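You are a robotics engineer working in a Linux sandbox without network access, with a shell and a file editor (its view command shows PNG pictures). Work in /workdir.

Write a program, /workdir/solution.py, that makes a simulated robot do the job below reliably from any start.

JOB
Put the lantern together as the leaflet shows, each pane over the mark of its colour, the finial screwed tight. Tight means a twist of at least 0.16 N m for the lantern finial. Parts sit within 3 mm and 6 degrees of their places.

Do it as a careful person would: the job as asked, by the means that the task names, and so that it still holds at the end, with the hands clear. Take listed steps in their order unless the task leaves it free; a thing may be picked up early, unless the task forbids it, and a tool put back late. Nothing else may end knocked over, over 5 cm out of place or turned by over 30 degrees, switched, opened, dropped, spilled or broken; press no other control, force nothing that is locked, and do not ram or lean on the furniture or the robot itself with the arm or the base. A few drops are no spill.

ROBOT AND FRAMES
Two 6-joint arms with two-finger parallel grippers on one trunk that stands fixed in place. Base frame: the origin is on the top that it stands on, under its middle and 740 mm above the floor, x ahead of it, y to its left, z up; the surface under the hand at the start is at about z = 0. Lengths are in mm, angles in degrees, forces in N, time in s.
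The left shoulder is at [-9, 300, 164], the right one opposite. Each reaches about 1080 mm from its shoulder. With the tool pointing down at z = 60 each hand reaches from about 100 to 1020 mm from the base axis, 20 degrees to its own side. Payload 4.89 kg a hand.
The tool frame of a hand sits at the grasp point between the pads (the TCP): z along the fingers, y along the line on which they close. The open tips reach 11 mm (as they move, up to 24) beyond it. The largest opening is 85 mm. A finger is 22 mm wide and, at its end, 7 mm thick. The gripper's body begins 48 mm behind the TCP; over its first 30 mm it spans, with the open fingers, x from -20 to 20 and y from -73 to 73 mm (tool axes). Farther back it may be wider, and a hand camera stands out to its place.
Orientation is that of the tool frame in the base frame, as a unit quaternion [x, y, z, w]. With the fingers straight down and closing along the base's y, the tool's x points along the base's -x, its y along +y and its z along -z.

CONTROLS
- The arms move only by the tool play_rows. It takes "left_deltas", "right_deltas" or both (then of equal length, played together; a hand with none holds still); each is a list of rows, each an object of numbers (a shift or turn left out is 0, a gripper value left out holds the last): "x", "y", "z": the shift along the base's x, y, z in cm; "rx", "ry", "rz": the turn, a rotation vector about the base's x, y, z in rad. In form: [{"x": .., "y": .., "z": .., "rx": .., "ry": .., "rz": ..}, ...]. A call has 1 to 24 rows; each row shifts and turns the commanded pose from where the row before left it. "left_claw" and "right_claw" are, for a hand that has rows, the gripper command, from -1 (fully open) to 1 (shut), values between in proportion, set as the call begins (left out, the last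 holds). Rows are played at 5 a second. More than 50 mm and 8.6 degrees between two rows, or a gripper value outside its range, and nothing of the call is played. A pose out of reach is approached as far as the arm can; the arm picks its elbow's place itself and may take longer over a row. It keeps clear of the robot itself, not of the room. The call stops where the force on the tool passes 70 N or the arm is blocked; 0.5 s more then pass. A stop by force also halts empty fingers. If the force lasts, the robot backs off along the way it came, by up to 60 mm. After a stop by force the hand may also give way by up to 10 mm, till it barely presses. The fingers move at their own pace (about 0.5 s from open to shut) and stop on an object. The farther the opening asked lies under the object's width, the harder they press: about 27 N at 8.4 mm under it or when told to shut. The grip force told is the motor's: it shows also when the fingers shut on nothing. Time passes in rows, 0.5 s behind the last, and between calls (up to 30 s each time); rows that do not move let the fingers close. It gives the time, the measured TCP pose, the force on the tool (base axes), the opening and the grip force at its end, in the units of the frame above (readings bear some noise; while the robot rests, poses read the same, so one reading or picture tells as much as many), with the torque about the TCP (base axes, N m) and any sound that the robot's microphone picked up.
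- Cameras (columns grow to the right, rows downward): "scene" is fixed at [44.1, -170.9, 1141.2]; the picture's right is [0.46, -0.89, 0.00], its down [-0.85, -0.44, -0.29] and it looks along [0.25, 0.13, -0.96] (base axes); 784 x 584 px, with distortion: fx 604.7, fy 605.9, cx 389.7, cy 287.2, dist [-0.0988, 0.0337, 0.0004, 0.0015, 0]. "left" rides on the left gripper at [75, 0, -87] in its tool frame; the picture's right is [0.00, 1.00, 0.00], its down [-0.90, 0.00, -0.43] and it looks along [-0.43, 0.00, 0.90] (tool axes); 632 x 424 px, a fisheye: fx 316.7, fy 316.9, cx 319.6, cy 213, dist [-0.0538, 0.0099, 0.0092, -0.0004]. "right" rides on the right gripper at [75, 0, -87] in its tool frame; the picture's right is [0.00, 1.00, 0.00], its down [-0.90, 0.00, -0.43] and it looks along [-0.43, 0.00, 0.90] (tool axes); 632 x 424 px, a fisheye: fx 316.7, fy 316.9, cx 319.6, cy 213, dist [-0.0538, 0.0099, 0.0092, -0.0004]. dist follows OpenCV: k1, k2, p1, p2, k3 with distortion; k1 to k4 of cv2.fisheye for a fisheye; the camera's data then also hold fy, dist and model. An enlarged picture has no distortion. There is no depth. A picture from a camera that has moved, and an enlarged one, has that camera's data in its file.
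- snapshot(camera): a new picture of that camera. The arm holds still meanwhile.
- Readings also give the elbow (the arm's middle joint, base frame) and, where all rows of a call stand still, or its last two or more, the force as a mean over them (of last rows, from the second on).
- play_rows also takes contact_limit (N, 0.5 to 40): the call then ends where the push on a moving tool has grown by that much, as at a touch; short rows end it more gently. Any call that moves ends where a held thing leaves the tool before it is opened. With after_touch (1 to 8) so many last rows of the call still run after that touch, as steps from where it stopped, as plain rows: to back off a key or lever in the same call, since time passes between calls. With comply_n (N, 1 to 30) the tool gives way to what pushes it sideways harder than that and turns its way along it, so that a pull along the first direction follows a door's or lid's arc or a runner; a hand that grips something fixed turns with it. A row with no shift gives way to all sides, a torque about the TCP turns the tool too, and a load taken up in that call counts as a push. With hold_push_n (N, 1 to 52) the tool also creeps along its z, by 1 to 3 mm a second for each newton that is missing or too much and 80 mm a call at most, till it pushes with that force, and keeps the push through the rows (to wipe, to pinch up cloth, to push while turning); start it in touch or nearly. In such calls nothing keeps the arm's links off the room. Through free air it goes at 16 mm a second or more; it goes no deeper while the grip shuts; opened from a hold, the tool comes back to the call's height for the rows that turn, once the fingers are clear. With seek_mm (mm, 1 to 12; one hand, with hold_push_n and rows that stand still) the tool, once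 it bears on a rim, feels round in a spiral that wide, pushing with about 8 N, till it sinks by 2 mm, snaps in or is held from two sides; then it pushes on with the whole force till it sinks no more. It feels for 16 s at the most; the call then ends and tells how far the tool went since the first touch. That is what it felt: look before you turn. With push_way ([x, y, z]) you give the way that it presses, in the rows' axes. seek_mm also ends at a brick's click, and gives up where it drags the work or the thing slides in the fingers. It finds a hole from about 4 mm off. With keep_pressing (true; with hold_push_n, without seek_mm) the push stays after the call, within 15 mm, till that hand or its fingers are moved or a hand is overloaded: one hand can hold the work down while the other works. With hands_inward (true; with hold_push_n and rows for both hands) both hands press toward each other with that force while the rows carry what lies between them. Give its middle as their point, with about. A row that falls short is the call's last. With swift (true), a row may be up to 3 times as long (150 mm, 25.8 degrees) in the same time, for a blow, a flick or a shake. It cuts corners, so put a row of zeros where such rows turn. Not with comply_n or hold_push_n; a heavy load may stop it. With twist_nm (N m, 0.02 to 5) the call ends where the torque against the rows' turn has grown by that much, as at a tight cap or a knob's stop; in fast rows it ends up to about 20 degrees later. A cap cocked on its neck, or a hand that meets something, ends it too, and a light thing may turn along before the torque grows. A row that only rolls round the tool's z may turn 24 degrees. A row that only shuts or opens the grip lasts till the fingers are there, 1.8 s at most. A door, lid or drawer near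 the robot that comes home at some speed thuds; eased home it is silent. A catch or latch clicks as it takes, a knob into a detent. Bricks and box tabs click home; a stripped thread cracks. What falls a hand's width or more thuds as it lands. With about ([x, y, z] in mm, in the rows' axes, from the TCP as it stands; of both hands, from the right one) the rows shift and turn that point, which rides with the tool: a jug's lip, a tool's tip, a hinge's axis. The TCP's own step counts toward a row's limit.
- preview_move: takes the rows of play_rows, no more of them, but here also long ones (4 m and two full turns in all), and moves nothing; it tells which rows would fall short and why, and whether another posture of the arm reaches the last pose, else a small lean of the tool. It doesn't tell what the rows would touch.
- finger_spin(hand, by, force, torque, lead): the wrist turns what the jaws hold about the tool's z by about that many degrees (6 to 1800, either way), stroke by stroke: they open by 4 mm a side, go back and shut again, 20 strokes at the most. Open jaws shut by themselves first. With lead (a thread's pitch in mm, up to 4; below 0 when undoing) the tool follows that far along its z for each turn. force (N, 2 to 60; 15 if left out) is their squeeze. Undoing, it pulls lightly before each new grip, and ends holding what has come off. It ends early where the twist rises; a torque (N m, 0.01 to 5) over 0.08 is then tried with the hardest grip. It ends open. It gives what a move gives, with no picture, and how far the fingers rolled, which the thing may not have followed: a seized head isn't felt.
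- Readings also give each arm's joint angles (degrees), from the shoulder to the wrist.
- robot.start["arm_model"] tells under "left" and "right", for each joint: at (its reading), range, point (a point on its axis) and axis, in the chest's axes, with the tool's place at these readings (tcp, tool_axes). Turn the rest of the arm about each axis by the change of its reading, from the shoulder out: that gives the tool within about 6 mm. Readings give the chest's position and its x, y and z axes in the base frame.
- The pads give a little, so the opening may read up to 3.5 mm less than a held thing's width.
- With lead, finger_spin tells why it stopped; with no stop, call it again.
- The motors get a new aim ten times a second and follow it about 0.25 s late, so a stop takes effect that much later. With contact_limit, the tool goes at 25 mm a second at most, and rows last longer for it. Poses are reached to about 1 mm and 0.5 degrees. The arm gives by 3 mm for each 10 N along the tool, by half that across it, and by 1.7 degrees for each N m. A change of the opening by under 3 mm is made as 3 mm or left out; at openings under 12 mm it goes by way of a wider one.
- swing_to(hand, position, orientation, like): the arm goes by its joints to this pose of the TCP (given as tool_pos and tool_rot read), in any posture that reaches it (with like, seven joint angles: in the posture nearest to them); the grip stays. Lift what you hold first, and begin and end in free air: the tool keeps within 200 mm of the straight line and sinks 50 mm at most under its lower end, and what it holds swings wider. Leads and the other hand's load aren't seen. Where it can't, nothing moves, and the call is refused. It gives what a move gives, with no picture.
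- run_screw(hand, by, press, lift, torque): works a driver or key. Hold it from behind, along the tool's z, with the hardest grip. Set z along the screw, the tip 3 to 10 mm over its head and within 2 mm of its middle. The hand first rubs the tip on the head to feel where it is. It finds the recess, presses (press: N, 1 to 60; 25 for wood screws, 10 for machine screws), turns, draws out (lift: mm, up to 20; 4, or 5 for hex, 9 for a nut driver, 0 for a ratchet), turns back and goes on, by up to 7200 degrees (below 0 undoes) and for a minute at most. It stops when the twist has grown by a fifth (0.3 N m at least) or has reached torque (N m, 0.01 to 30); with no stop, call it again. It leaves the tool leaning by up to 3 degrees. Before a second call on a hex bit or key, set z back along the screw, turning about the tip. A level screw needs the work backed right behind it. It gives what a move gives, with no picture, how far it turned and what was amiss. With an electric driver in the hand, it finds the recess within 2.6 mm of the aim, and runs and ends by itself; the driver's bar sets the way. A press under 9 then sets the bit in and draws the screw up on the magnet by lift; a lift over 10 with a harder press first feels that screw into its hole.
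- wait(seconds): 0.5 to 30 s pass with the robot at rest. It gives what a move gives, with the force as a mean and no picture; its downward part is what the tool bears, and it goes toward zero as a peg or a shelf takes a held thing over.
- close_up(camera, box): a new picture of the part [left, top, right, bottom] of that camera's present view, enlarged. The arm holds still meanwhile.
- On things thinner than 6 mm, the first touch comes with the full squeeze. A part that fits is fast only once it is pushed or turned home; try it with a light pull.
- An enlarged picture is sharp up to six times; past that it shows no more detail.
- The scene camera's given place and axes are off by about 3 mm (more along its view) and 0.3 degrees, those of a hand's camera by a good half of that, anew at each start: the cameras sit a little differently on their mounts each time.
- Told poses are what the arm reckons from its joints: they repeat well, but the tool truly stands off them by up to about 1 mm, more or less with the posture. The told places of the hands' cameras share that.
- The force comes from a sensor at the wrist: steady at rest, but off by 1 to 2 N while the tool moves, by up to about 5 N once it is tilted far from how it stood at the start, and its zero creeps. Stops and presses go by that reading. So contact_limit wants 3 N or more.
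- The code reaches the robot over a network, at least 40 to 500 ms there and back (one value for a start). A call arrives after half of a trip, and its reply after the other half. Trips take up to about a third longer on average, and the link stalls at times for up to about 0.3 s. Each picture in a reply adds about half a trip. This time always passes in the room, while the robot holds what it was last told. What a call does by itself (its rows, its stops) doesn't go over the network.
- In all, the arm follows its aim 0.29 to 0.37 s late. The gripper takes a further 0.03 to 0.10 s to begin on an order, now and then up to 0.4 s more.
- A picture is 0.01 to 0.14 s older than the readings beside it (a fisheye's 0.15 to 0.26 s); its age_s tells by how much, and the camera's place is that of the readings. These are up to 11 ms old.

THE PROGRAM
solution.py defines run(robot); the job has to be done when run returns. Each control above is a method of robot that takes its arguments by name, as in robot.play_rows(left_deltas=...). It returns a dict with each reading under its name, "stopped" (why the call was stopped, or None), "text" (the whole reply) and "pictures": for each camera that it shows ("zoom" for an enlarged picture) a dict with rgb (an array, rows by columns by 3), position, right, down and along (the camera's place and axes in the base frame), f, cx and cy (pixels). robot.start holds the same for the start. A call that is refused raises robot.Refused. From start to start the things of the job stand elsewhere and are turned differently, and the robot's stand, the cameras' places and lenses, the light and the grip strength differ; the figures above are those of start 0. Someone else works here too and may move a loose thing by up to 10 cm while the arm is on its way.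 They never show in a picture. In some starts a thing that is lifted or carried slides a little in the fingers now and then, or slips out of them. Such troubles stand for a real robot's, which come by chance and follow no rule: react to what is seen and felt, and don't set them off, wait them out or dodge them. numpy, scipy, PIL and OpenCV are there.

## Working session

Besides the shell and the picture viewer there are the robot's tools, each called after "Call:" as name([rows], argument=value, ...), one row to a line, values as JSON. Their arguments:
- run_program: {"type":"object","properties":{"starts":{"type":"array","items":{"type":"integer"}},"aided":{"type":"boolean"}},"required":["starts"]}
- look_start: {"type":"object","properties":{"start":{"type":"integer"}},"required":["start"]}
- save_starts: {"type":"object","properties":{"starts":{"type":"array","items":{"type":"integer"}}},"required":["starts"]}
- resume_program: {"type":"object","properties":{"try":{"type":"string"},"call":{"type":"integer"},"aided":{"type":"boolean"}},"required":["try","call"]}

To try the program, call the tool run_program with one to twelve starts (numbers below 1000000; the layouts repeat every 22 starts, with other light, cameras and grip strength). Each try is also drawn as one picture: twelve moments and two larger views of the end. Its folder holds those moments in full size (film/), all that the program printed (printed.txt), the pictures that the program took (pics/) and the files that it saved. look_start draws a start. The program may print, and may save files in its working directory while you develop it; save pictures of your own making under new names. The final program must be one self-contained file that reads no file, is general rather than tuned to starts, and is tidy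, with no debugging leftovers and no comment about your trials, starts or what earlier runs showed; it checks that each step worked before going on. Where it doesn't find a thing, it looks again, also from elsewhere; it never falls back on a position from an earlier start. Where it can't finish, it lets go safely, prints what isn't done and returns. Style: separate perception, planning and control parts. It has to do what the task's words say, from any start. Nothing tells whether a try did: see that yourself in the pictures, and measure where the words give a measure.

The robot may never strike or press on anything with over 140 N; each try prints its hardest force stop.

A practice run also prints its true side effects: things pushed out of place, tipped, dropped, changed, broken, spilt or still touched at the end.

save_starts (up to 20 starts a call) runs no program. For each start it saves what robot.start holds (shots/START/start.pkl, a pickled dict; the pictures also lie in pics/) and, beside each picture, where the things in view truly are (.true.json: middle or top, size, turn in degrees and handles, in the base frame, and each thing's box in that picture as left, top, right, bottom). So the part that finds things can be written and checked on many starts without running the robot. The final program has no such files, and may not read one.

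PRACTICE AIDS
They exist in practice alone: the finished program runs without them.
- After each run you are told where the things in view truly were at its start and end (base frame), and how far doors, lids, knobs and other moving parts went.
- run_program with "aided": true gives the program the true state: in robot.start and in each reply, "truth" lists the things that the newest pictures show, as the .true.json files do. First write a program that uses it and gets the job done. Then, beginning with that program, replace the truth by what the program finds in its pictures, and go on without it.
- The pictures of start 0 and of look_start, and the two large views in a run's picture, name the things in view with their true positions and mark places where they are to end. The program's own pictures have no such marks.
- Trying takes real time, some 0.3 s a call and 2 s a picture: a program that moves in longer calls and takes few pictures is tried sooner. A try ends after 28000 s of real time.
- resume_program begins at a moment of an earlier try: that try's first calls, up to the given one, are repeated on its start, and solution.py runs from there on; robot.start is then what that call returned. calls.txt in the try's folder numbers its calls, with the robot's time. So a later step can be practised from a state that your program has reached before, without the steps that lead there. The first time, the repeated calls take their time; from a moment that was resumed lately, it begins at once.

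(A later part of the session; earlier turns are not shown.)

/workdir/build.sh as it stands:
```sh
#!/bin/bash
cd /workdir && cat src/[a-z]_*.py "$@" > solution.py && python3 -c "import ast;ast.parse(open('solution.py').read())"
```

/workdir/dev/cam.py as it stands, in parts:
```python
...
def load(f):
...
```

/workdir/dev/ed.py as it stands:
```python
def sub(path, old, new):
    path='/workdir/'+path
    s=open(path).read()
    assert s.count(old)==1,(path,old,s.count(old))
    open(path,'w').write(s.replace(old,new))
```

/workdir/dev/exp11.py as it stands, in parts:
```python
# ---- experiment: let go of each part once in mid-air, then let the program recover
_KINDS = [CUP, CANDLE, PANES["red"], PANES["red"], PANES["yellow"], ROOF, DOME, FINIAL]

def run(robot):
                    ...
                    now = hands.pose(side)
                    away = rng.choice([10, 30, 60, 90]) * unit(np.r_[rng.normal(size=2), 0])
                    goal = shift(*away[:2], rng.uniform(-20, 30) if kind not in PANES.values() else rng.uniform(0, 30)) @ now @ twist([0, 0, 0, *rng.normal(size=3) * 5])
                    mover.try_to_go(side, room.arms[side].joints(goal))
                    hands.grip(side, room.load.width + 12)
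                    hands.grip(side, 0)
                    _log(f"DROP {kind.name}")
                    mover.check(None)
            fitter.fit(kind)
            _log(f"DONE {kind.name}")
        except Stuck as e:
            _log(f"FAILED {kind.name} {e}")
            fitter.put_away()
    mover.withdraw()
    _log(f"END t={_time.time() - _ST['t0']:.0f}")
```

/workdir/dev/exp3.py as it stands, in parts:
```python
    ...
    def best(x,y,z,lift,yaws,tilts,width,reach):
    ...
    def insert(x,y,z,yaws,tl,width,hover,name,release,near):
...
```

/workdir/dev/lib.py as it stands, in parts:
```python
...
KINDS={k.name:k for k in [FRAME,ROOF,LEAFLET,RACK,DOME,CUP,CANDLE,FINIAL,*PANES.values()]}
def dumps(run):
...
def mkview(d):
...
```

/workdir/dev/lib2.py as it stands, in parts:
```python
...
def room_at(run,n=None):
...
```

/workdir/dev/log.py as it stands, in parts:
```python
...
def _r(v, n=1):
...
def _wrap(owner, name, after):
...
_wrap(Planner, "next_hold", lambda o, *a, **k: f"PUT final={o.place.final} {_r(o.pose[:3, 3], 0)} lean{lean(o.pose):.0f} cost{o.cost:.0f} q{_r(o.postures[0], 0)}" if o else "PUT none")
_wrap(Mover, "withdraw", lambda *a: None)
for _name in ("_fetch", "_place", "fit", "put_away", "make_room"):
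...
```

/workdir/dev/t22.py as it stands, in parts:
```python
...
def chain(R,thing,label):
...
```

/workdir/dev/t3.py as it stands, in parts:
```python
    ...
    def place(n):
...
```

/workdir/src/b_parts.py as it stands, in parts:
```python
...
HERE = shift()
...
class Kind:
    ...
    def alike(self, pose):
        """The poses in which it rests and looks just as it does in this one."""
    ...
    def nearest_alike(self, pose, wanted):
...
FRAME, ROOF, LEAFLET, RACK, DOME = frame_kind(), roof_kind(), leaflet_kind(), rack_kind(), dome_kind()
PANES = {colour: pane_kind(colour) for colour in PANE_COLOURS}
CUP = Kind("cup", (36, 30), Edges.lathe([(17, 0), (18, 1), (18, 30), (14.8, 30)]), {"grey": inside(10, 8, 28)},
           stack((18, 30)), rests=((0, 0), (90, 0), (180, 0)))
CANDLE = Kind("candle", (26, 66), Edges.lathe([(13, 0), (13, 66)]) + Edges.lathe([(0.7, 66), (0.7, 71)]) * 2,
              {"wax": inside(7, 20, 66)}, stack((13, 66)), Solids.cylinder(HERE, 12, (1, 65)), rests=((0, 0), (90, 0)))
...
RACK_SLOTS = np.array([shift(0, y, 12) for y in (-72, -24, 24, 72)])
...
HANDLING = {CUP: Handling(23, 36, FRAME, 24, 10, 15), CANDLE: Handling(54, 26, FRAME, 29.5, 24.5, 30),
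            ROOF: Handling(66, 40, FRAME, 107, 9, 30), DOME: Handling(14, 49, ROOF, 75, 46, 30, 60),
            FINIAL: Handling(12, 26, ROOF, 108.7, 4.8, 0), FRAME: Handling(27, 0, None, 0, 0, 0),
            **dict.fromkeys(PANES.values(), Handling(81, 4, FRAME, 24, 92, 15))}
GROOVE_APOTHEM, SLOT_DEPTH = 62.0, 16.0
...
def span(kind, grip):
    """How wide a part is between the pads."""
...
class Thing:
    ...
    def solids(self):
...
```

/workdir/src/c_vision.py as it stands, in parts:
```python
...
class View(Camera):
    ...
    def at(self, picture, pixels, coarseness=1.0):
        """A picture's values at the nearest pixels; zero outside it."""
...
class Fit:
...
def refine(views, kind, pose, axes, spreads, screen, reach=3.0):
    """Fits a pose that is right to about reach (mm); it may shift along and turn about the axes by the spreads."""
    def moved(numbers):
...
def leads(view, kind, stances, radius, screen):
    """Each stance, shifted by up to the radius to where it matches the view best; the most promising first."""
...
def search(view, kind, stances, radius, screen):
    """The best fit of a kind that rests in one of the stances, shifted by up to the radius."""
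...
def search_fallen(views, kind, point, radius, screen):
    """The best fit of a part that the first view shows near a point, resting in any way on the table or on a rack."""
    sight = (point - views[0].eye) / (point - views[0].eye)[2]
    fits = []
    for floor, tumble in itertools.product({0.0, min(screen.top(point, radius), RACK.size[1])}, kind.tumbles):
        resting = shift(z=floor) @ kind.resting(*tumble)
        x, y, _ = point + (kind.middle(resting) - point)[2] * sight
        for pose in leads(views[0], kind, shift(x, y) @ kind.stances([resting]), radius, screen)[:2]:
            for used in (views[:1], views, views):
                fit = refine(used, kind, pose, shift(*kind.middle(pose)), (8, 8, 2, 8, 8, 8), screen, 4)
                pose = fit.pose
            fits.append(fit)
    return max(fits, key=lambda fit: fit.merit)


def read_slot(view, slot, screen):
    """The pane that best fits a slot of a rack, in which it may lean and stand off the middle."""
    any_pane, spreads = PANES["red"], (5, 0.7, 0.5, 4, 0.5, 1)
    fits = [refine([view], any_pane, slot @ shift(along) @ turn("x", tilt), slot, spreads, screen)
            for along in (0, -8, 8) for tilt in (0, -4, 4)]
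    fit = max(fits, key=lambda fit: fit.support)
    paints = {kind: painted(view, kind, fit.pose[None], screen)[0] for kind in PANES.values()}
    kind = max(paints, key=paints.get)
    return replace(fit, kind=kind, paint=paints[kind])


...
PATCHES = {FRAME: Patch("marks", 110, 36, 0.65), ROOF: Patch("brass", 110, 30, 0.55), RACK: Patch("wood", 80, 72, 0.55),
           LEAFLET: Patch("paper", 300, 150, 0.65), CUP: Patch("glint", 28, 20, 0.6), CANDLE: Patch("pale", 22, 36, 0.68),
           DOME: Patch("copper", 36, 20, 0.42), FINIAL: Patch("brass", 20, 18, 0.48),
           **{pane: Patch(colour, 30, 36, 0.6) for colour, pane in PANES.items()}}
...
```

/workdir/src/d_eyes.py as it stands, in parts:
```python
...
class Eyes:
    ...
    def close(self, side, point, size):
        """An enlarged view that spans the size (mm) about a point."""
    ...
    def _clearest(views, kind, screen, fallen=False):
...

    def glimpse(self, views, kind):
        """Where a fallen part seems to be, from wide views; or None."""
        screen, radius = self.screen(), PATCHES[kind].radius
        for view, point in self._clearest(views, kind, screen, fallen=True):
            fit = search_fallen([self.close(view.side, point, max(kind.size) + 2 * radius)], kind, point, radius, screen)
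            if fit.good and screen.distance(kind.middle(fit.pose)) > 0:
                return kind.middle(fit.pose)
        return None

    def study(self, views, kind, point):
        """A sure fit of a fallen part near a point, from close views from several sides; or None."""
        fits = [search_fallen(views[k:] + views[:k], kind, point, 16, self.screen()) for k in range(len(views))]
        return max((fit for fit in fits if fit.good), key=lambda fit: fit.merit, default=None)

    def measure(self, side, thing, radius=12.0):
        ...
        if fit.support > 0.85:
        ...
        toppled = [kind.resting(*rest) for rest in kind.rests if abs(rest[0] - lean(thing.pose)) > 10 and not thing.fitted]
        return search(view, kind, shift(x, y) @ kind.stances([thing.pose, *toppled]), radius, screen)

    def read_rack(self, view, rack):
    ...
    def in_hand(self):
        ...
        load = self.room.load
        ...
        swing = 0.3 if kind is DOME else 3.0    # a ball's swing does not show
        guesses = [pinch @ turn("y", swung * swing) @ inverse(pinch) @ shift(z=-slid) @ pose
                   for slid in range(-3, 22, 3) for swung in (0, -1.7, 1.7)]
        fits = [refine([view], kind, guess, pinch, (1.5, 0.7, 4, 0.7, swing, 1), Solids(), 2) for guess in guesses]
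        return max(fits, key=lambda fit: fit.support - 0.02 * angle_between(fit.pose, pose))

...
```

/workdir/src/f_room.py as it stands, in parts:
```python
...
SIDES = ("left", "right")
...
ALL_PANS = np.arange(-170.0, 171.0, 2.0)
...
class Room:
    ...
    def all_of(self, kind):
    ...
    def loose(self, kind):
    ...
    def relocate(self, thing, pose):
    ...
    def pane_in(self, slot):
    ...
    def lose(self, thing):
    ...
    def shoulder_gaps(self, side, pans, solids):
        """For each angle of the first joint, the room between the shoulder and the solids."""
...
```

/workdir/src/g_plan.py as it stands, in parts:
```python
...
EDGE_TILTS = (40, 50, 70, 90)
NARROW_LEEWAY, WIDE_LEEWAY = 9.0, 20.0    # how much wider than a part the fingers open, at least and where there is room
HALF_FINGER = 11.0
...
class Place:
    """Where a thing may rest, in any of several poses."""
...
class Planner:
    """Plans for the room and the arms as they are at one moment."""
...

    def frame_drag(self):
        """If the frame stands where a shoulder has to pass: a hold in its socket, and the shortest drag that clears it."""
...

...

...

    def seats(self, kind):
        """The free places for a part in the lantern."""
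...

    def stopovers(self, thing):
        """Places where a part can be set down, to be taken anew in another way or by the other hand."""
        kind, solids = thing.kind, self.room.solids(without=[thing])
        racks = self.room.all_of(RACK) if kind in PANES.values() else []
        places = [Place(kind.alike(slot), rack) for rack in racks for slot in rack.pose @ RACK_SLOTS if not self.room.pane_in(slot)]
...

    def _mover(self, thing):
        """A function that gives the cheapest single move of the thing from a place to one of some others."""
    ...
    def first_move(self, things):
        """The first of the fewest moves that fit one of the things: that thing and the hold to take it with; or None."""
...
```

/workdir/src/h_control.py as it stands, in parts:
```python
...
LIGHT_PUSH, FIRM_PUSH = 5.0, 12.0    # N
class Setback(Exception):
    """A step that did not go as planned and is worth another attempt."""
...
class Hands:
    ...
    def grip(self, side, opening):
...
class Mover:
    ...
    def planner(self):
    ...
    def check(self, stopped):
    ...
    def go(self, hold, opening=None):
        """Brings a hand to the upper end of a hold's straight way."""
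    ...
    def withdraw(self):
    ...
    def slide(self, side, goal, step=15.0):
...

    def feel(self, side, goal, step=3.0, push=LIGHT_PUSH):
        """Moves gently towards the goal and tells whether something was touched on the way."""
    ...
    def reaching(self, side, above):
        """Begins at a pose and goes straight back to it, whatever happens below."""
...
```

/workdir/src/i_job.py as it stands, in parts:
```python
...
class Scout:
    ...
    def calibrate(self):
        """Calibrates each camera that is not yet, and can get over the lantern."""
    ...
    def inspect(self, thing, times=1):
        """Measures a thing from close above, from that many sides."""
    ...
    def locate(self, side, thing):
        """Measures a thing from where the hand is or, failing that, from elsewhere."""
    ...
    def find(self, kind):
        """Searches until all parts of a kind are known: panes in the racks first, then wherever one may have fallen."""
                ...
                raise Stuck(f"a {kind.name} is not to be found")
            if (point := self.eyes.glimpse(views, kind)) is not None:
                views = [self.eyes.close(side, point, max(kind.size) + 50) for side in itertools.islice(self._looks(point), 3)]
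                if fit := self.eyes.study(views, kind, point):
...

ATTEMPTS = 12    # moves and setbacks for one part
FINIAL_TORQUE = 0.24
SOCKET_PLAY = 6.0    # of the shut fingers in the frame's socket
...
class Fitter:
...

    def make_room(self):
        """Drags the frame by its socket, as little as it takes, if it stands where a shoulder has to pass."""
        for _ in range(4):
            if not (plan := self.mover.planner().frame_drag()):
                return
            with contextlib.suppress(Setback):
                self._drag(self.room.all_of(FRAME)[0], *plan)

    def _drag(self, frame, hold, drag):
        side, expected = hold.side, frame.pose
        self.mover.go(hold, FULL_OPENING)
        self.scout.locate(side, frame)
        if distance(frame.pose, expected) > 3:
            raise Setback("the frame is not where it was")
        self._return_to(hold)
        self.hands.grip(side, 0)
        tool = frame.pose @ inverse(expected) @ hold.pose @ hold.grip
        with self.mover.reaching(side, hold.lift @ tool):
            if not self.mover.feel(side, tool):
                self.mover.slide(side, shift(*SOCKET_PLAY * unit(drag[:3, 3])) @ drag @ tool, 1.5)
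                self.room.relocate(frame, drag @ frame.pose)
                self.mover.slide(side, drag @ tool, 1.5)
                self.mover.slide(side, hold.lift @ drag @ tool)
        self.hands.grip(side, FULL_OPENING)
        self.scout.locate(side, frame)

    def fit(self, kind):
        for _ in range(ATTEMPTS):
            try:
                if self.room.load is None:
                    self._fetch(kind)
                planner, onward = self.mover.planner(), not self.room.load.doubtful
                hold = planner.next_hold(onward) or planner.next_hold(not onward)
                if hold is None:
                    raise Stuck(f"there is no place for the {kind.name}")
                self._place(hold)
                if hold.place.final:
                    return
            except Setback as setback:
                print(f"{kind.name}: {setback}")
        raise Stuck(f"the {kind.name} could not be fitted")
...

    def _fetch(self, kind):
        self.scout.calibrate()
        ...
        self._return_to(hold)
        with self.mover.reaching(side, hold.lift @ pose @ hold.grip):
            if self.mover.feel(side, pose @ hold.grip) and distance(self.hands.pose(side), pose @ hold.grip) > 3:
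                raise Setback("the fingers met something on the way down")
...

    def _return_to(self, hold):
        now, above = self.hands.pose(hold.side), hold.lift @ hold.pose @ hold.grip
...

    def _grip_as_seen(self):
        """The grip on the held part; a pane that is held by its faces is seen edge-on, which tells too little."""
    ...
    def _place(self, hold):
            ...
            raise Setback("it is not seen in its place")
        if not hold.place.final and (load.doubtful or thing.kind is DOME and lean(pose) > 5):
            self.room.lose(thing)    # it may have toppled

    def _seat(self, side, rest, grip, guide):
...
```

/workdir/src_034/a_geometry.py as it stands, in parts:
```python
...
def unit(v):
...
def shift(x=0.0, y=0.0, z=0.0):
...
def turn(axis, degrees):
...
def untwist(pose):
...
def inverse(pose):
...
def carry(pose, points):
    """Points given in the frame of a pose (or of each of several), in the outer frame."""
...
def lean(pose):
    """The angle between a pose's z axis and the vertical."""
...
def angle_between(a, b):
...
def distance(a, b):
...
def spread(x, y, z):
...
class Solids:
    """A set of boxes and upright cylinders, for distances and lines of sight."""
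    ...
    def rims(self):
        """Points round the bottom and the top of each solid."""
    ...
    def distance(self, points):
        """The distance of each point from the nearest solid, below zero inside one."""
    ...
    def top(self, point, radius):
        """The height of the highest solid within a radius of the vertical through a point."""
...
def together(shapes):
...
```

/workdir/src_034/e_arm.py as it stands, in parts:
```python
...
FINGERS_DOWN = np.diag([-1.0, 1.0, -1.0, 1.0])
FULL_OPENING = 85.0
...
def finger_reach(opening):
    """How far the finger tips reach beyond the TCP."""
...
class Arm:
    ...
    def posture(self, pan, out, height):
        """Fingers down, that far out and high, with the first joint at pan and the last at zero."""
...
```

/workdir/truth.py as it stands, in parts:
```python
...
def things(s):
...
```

View /workdir/pics/m.png

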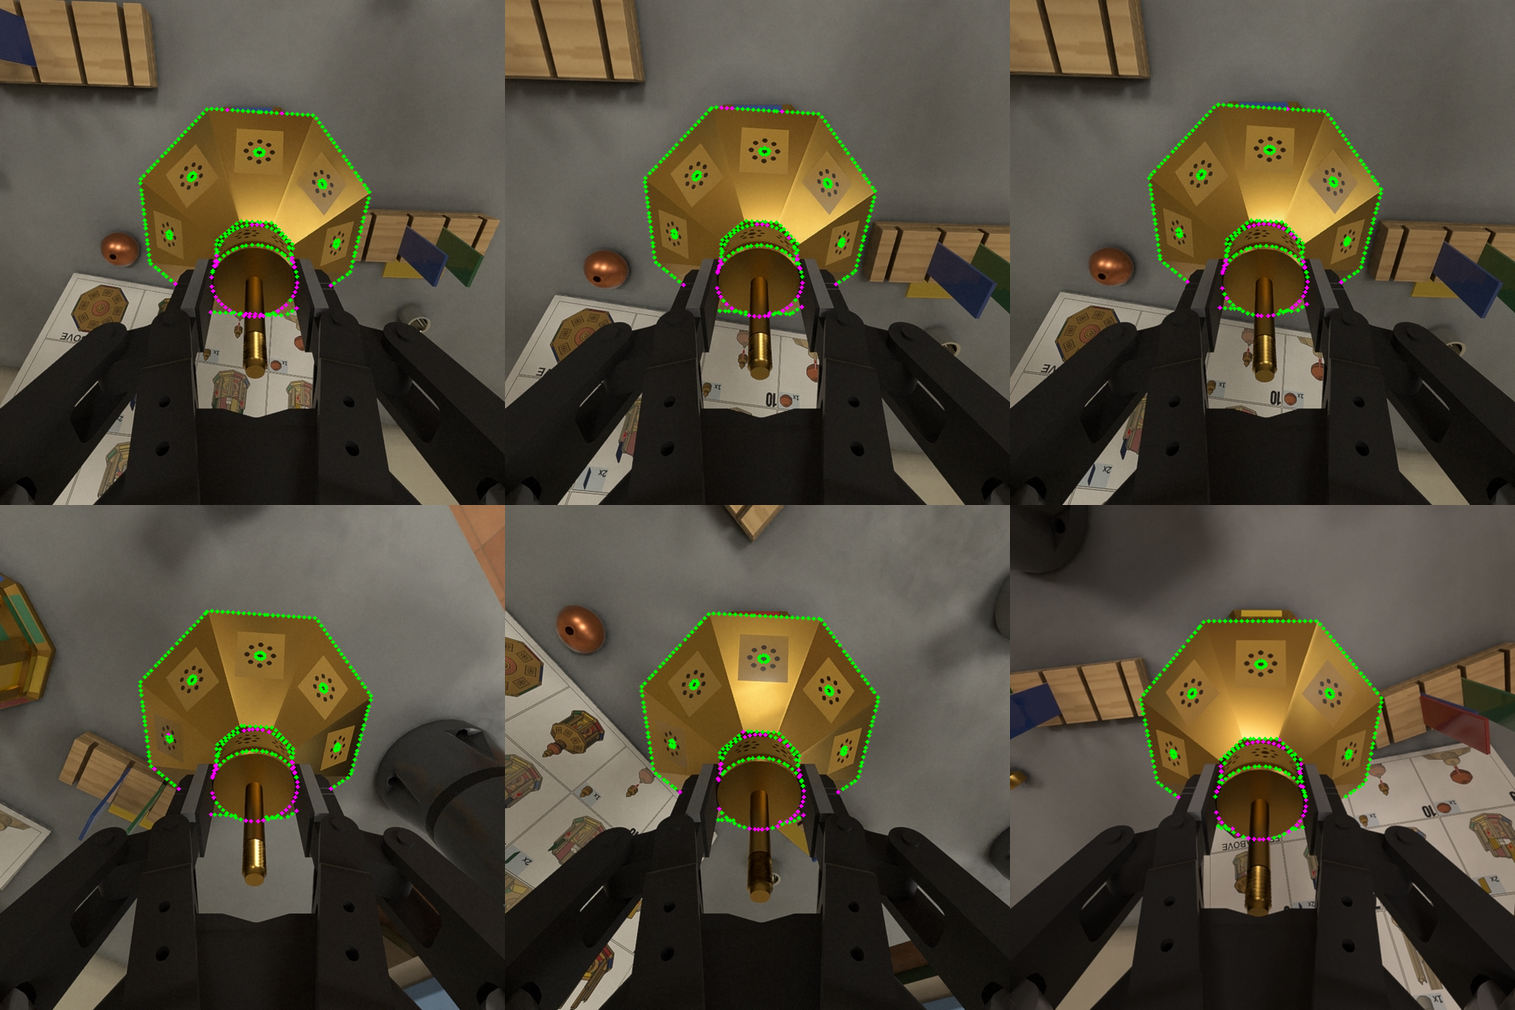

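```bash
cd /workdir && cp -r src src_036 && python3 - <<'E'
exec(open('/workdir/dev/ed.py').read())
sub('src/c_vision.py','''    sight = (point - views[0].eye) / (point - views[0].eye)[2]
    fits = []
    for floor, tumble in itertools.product({0.0, min(screen.top(point, radius), RACK.size[1])}, kind.tumbles):
        resting = shift(z=floor) @ kind.resting(*tumble)
        x, y, _ = point + (kind.middle(resting) - point)[2] * sight
        for pose in leads(views[0], kind, shift(x, y) @ kind.stances([resting]), radius, screen)[:2]:
            for used in (views[:1], views, views):
                fit = refine(used, kind, pose, shift(*kind.middle(pose)), (8, 8, 2, 8, 8, 8), screen, 4)
                pose = fit.pose
            fits.append(fit)
    return max(fits, key=lambda fit: fit.merit)
''','''    def best(used, poses):
        fits = [refine(used, kind, pose, shift(*kind.middle(pose)), (8, 8, 2, 8, 8, 8), screen, 4) for pose in poses]
        return sorted(fits, key=lambda fit: -fit.merit)[:12]

    sight = (point - views[0].eye) / (point - views[0].eye)[2]
    guesses = []
    for floor, tumble in itertools.product({0.0, min(screen.top(point, radius), RACK.size[1])}, kind.tumbles):
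        resting = shift(z=floor) @ kind.resting(*tumble)
        x, y, _ = point + (kind.middle(resting) - point)[2] * sight
        poses = np.array(leads(views[0], kind, shift(x, y) @ kind.stances([resting]), radius, screen))
        guesses += [pose for k, pose in enumerate(poses) if (angle_between(poses[:k], pose) > 25).all()][:4]
    fits = best(views[:1], guesses)
    for _ in range(2):
        fits = best(views, [fit.pose for fit in fits])
    return fits[0]
''')
sub('src/c_vision.py','''    any_pane, spreads = PANES["red"], (5, 0.7, 0.5, 4, 0.5, 1)
    fits = [refine([view], any_pane, slot @ shift(along) @ turn("x", tilt), slot, spreads, screen)
            for along in (0, -8, 8) for tilt in (0, -4, 4)]
''','''    any_pane, pivot, spreads = PANES["red"], slot @ shift(z=SLOT_DEPTH / 2), (5, 0.7, 0.5, 4, 0.5, 1)
    fits = [refine([view], any_pane, pivot @ turn("x", tilt) @ shift(along, 0, -SLOT_DEPTH / 2), pivot, spreads, screen)
            for along in (0, -8, 8) for tilt in (0, -3.5, 3.5, -7, 7)]
''')
sub('src/d_eyes.py','''    def glimpse(self, views, kind):
        """Where a fallen part seems to be, from wide views; or None."""
        screen, radius = self.screen(), PATCHES[kind].radius
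        for view, point in self._clearest(views, kind, screen, fallen=True):
            fit = search_fallen([self.close(view.side, point, max(kind.size) + 2 * radius)], kind, point, radius, screen)
            if fit.good and screen.distance(kind.middle(fit.pose)) > 0:
                return kind.middle(fit.pose)
        return None

    def study(self, views, kind, point):
        """A sure fit of a fallen part near a point, from close views from several sides; or None."""
        fits = [search_fallen(views[k:] + views[:k], kind, point, 16, self.screen()) for k in range(len(views))]
        return max((fit for fit in fits if fit.good), key=lambda fit: fit.merit, default=None)
''','''    def _best_new(self, fits):
        """The best of the fits that lie in plain sight and apart from the known things, or None."""
        def new(fit):
            middle = fit.kind.middle(fit.pose)
            twins = (np.linalg.norm(twin.middle() - middle) for twin in self.room.all_of(fit.kind))
            return self.screen().distance(middle) > 0 and min(twins, default=np.inf) > 15

        return max((fit for fit in fits if fit.good and fit.share > 0.5 and new(fit)), key=lambda fit: fit.merit, default=None)

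    def glimpse(self, views, kind):
        """A first fit of a fallen part, from wide views; or None."""
        screen, radius = self.screen(), PATCHES[kind].radius
        return self._best_new(search_fallen([self.close(view.side, point, max(kind.size) + 2 * radius)], kind, point, radius, screen)
                              for view, point in self._clearest(views, kind, screen, fallen=True))

    def study(self, views, kind, point):
        """A sure fit of a fallen part near a point, from close views from several sides; or None."""
        return self._best_new(search_fallen(views[k:] + views[:k], kind, point, 16, self.screen()) for k in range(len(views)))
''')
sub('src/d_eyes.py','''        return search(view, kind, shift(x, y) @ kind.stances([thing.pose, *toppled]), radius, screen)
''','''        moved = search(view, kind, shift(x, y) @ kind.stances([thing.pose, *toppled]), radius, screen)
        return fit if fit.good and fit.support > moved.support - 0.1 * (lean(thing.pose) > 8) else moved
''')
sub('src/d_eyes.py','''        guesses = [pinch @ turn("y", swung * swing) @ inverse(pinch) @ shift(z=-slid) @ pose
                   for slid in range(-3, 22, 3) for swung in (0, -1.7, 1.7)]
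        fits = [refine([view], kind, guess, pinch, (1.5, 0.7, 4, 0.7, swing, 1), Solids(), 2) for guess in guesses]
''','''        spreads = (1.5, 0.7, 4, 0.7, swing, 3 if kind is ROOF else 1)    # the roof's round neck may roll
        guesses = [pinch @ turn("y", swung * swing) @ inverse(pinch) @ shift(z=-slid) @ pose
                   for slid in range(-3, 22, 3) for swung in (0, -1.7, 1.7)]
        fits = [refine([view], kind, guess, pinch, spreads, Solids(), 2) for guess in guesses]
''')
sub('src/g_plan.py','NARROW_LEEWAY, WIDE_LEEWAY = 9.0, 20.0 ','NARROW_LEEWAY, WIDE_LEEWAY = 9.0, 26.0 ')
s=open('src/g_plan.py').read()
a=s.index('    def frame_drag(self):'); b=s.index('    def seats(self, kind):')
s=s[:a]+'''    def _open_spots(self, thing):
        """Points on the table with room for a part, and what each costs; the cheapest first."""
        points = spread(np.arange(150, 700, 20), np.arange(-700, 700, 20), [15])
        points = points[self.room.table.find_simplex(points[:, :2]) >= 0]
        free = np.minimum((self.room.solids(without=[thing]) + self.room.trunk).distance(points) - max(thing.kind.size) / 2, 100)
        from_bases = np.array([np.linalg.norm(points[:, :2] - arm.base[:2], axis=1) for arm in self.room.arms.values()])
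        costs = (100 - free) / 4 + np.abs(from_bases - 480).min(0) / 20 + np.linalg.norm(points - thing.middle(), axis=1) / 60
        order = [k for k in costs.argsort() if free[k] >= 25]
        return points[order], costs[order]

    def _first_drag(self, thing, height, tilts, drags):
        """A hold with the finger tips at a height over a thing's middle, and the first drag that it can follow; or None."""
        tips = inverse(thing.pose) @ shift(*thing.middle()[:2], height)
        options = [tips @ turn("z", yaw) @ turn("y", tilt) @ FINGERS_DOWN @ shift(z=-finger_reach(0))
                   for yaw in range(0, 360, 45) for tilt in tilts]
        holds = [self.hold(thing, Place(thing.pose[None]), side, grip) for side in SIDES for grip in options]
        for drag, hold in itertools.product(drags, sorted(filter(None, holds), key=lambda hold: hold.cost)[:6]):
            if self.hold(thing, Place((drag @ thing.pose)[None]), hold.side, hold.grip):
                return hold, drag
        return None

    def frame_drag(self):
        """If the frame stands where a shoulder has to pass: a hold in its socket, and the shortest drag that clears it."""
        def shoulder_gap(drag):
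            return min(self.room.shoulder_gaps(side, ALL_PANS, frame.solids().at(drag)).min() for side in SIDES)

        frame = self.room.all_of(FRAME)[0]
        if shoulder_gap(HERE) > 0:
            return None
        others = self.room.solids(without=[frame]) + self.room.trunk
        drags = [shift(length * np.cos(bearing), length * np.sin(bearing))
                 for length in range(10, 40, 5) for bearing in np.radians(range(0, 360, 10))]
        drags = [drag for drag in drags if shoulder_gap(drag) > 6 and others.distance(frame.solids().at(drag).rims()).min() > 12]
        return self._first_drag(frame, HANDLING[FRAME].pinch, (0,), drags)

    def part_drag(self, thing):
        """For a part that cannot be taken where it lies: a hold on top of it, and a drag into the open; or None."""
        others, outline = self.room.solids(without=[thing]) + self.room.trunk, carry(thing.pose, thing.kind.edges.points[::9])
        least = min(others.distance(outline).min(), 5) - 2
        ways = (self._open_spots(thing)[0] - thing.middle()) * (1, 1, 0)
        drags = [shift(*way) for way in ways if 30 < np.linalg.norm(way) < 160
                 and others.distance(outline + np.linspace(0, way, 12)[:, None]).min() > least]
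        return self._first_drag(thing, outline[:, 2].max(), (0, -25, 25), drags)

'''+s[b:]
a=s.index('        kind, solids = thing.kind, self.room.solids(without=[thing])\n        racks ='); b=s.index('    def _mover(self, thing):')
s=s[:a]+'''        kind = thing.kind
        stances = [turn("z", yaw) @ kind.resting(pitch, spin)
                   for pitch, spin in kind.rests if 0 < pitch <= 90 for yaw in range(0, int(kind.period) or 360, 30)]
        places = []
        if kind in PANES.values():
            places += [Place(kind.alike(slot), rack) for rack in self.room.all_of(RACK)
                       for slot in rack.pose @ RACK_SLOTS if not self.room.pane_in(slot)]
        else:
            stances.insert(0, HERE)
        spots = []
        for point, cost in zip(*self._open_spots(thing)):
            if len(spots) < 8 and all(np.linalg.norm(point - spot) >= 90 for spot in spots):
                spots.append(point)
                places += [Place(kind.alike(shift(*point[:2]) @ stance), cost=cost) for stance in stances]
        return places

'''+s[b:]
open('src/g_plan.py','w').write(s)

sub('src/i_job.py','''            if (point := self.eyes.glimpse(views, kind)) is not None:
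                views =''','''            if fit := self.eyes.glimpse(views, kind):
                point = kind.middle(fit.pose)
                views =''')
sub('src/i_job.py','ATTEMPTS = 12 ','ATTEMPTS = 20 ')
s=open('src/i_job.py').read()
a=s.index('    def make_room(self):'); b=s.index('    def fit(self, kind):')
s=s[:a]+'''    def make_room(self):
        """Drags the frame by its socket, as little as it takes, if it stands where a shoulder has to pass."""
        frame = self.room.all_of(FRAME)[0]
        for _ in range(4):
            if not (plan := self.mover.planner().frame_drag()):
                return
            hold, drag = plan
            with contextlib.suppress(Setback):
                with self._fingering(frame, hold) as tool:
                    if not self.mover.feel(hold.side, tool):
                        self.mover.slide(hold.side, shift(*SOCKET_PLAY * unit(drag[:3, 3])) @ drag @ tool, 1.5)
                        self.room.relocate(frame, drag @ frame.pose)
                        self.mover.slide(hold.side, drag @ tool, 1.5)
                        self.mover.slide(hold.side, hold.lift @ drag @ tool)
                self.scout.locate(hold.side, frame)

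    def _draw_out(self, thing, hold, drag):
        """Presses lightly on a part and drags it over the table."""
        with self._fingering(thing, hold) as tool:
            self.room.lose(thing)
            if self.mover.feel(hold.side, shift(z=-20) @ tool):
                self.mover.wipe(hold.side, drag @ self.hands.pose(hold.side))
                self.room.lost_at += drag[:3, 3]
                self.mover.slide(hold.side, hold.lift @ drag @ tool)

    @contextlib.contextmanager
    def _fingering(self, thing, hold):
        """Begins and ends over a thing, with the fingers shut in between; gives the tool's pose at the thing."""
        pose = self._approach(thing, hold, FULL_OPENING)
        self.hands.grip(hold.side, 0)
        with self.mover.reaching(hold.side, hold.lift @ pose @ hold.grip):
            yield pose @ hold.grip
        self.hands.grip(hold.side, FULL_OPENING)

    def _approach(self, thing, hold, opening):
        """Brings a hand over a thing and measures it; gives its pose."""
        kind = thing.kind
        self.mover.go(hold, opening)
        self.scout.locate(hold.side, thing.carrier or thing)
        pose = kind.nearest_alike(thing.pose, hold.pose)
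        if thing not in self.room.all_of(kind) or distance(pose, hold.pose) > 7 or angle_between(pose, hold.pose) > 10:
            raise Setback(f"the {kind.name} is not where it was")
        self._return_to(hold)
        return pose

    def _return_to(self, hold):
        now, above = self.hands.pose(hold.side), hold.lift @ hold.pose @ hold.grip
        if distance(now, above) > 5 or angle_between(now, above) > 5:
            self.mover.go(hold)

'''+s[b:]
a=s.index('    def _fetch(self, kind):'); b=s.index('        with self.mover.reaching(side, hold.lift @ pose @ hold.grip):\n            if self.mover.feel')
s=s[:a]+'''    def _free(self, kind):
        """Looks again at the parts of a kind that cannot be taken, and draws those on the table into the open."""
        self.mover.withdraw()
        for thing in self.room.loose(kind):
            self.scout.inspect(thing.carrier or thing)
            if not thing.carrier and (plan := self.mover.planner().part_drag(thing)):
                self._draw_out(thing, *plan)

    def _fetch(self, kind):
        self.scout.calibrate()
        self.scout.find(kind)
        move = self.mover.planner().first_move(self.room.loose(kind))
        if move is None:
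            self._free(kind)
            raise Setback("it could not be taken where it was")
        thing, hold = move
        side, width = hold.side, span(kind, hold.grip)
        pose = self._approach(thing, hold, hold.opening)
'''+s[b:]
a=s.rindex('    def _return_to(self, hold):'); b=s.index('    def _grip_as_seen(self):')
s=s[:a]+s[b:]
open('src/i_job.py','w').write(s)
sub('src/i_job.py','''        if not hold.place.final and (load.doubtful or thing.kind is DOME and lean(pose) > 5):
            self.room.lose(thing)    # it may have toppled
''','''        if base and not hold.place.final:
            self.scout.inspect(base, 2)
        elif not base and (load.doubtful or thing.kind is DOME and lean(pose) > 5):
            self.room.lose(thing)    # it may have toppled
''')
sub('src/h_control.py','''    def feel(self, side, goal''','''    def wipe(self, side, goal):
        """Moves level to the goal, pressing lightly on what is under the fingers."""
        self.check(self.hands.move(side, goal, 4.0, hold_push_n=LIGHT_PUSH, push_way=[0, 0, -1]))

    def feel(self, side, goal''')
sub('dev/log.py','''_wrap(Mover, "withdraw"''','''_wrap(Planner, "_first_drag", lambda o, p, t, *a: f"DRAG {t.kind.name} {o[0].side} {_r(t.middle(), 0)} by {_r(o[1][:2, 3], 0)} tilt{180 - lean(o[0].pose @ o[0].grip):.0f}" if o else "DRAG none")
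_wrap(Mover, "wipe", lambda o, m, side, goal: f"  wipe off{_r(m.hands.pose(side)[:3, 3] - goal[:3, 3])} F{m.hands.reading[side + '_force']}")
_wrap(Mover, "withdraw"''')
E
cat > dev/t26.py <<'E'
exec(open('/workdir/dev/lib2.py').read())
exec(open('/workdir/dev/t22.py').read().split("if __name__")[0].split('\n',1)[1])
def test(R,th):
    P=Planner(R,{s:R.arms[s].posture(-20,380,380) for s in SIDES}); t0=time.time()
    o=P.part_drag(th); print(th.kind.name,np.round(th.middle()),o and (o[0].side,np.round(o[1][:2,3]),round(180-lean(o[0].pose@o[0].grip))),f'{time.time()-t0:.0f}s')
    if o: th.pose=o[1]@th.pose; chain(R,th,'  then')
R=room_at('036_start244',144); test(R,R.all_of(CANDLE)[0])
R=room_at('036_start252',118); test(R,R.all_of(CUP)[0])
D=dumps('035_start222'); R=room_at('035_start222',min(k for k in D if k>167)); R.things.append(th:=Thing(PANES['red'],np.load('/workdir/dev/fit_222_167.npy'))); test(R,th)
D=dumps('036_start252'); R=room_at('036_start252',max(k for k in D if k<70)); o=Planner(R,{s:R.arms[s].posture(-20,380,380) for s in SIDES}).frame_drag(); print(o and (o[0].side,o[1][:2,3],np.round(o[0].pose@o[0].grip,1)))
for run,ns,p in [('036_start244',(198,202,205,261,265,269),(351,-3)),('036_start250',(469,472,474,478,483),(254,131))]:
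    D=dumps(run)
    for n in ns:
        d=D[n]; v=mkview(d); racks=[q for a,q,_ in d['things'] if a=='rack']
        slot=min([s for r in racks for s in r@RACK_SLOTS],key=lambda s:np.linalg.norm(s[:2,3]-p))
        scr=together([Solids()]+[KINDS[a].solids.at(q) for a,q,_ in d['things'] if distance(q,slot)>22 or a=='rack'])
        f=read_slot(v,slot,scr); print(n,f.kind.name,np.round(untwist(inverse(slot)@f.pose),1),f's{f.support:.2f} p{f.paint:.2f} v{f.share:.2f}')
E
export OMP_NUM_THREADS=1; (python3 dev/t26.py > /tmp/o1.txt 2>&1 & python3 dev/t24.py > /tmp/o2.txt 2>&1; wait); cat /tmp/o1.txt; grep -v "^    " /tmp/o2.txt
```

```text
candle [ 170. -562.   13.] ('right', array([ 80., -98.]), 25) 0s
  then r g105 hand16 o38 -> table l90 hand15; r g50 hand40 o52 -> table l0 hand50; r g0 hand0 o52 -> FINAL l0 hand0; 26s
cup [426. -25.  17.] ('right', array([ 84., -75.]), 0) 1s
  then r g50 hand45 o62 -> table l0 hand50; r g0 hand0 o62 -> FINAL l0 hand0; 8s
red pane [270.  65.   2.] ('right', array([-100., -105.]), 0) 0s
  then r g50E hand40 o54 -> rack l0 hand50; r g0 hand0 o30 -> FINAL l0 hand0; 1s
('right', array([  4.34120444, -24.62019383]), array([[ -0.7,  -0.7,   0. , 218.4],
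       [ -0.7,   0.7,   0. , 208.7],
       [  0. ,   0. ,  -1. ,  51.2],
       [  0. ,   0. ,   0. ,   1. ]]))
198 blue pane [ 2.  -1.   0.  -7.1  0.1  0.1] s0.84 p0.99 v0.77
202 blue pane [ 0.1 -1.2 -0.  -7.2 -0.  -0.3] s0.87 p0.96 v0.78
205 blue pane [ 1.1 -1.   0.  -7.  -0.  -0. ] s0.88 p0.67 v0.82
261 blue pane [ 0.4 -1.1  0.  -7.3 -0.   0.3] s0.92 p0.90 v0.78
265 blue pane [ 0.7 -0.9 -0.  -7.  -0.1  0.1] s0.87 p0.95 v0.78
269 blue pane [ 0.5 -1.   0.  -7.3 -0.1 -0.1] s0.97 p0.67 v0.78
469 red pane [-0.1  0.9 -0.1  7.1 -0.1 -0.4] s0.90 p0.93 v0.78
472 red pane [ 0.   0.8 -0.1  7.2 -0.1  0.6] s0.86 p0.67 v0.78
474 red pane [-0.2  1.   0.   6.8  0.  -0.1] s0.89 p1.00 v0.54
478 red pane [-0.5  1.1 -0.1  7.  -0.1 -0.3] s0.85 p0.89 v0.78
483 red pane [ 0.   1.1 -0.   7.1  0.1 -0. ] s0.86 p0.98 v0.54
036_start242 -77 ['102 l89 s0.68 m74', '102 l89 s0.70 m79', '103 l89 s0.66 m70']
036_start246 None ['55 l91 s0.83 m122', '-125 l88 s0.63 m72', '55 l91 s0.82 m118']
036_start248 44 ['43 l91 s0.90 m130', '43 l91 s0.90 m130', '43 l91 s0.89 m128']
036_start250 -17 ['-17 l92 s0.76 m93', '-17 l92 s0.77 m97', '-17 l92 s0.77 m96']
036_start252 None ['-151 l94 s0.73 m91', '-151 l94 s0.74 m93', '-151 l94 s0.74 m94']
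```

```bash
cd /workdir && python3 - <<'E'
exec(open('/workdir/dev/ed.py').read())
sub('dev/exp11.py','PANES["red"], PANES["yellow"], ROOF','PANES["red"], ROOF')
sub('dev/exp11.py','''            fitter.fit(kind)
''','''                if rng.random() < 0.5:
                    with contextlib.suppress(Setback):
                        scout.find(kind)
                        fitter._free(kind)
            fitter.fit(kind)
''')
E
./build.sh dev/log.py dev/exp11.py && python3 -c "import solution"; rm -f log.txt dump.pkl
```

```text
(no output)
```

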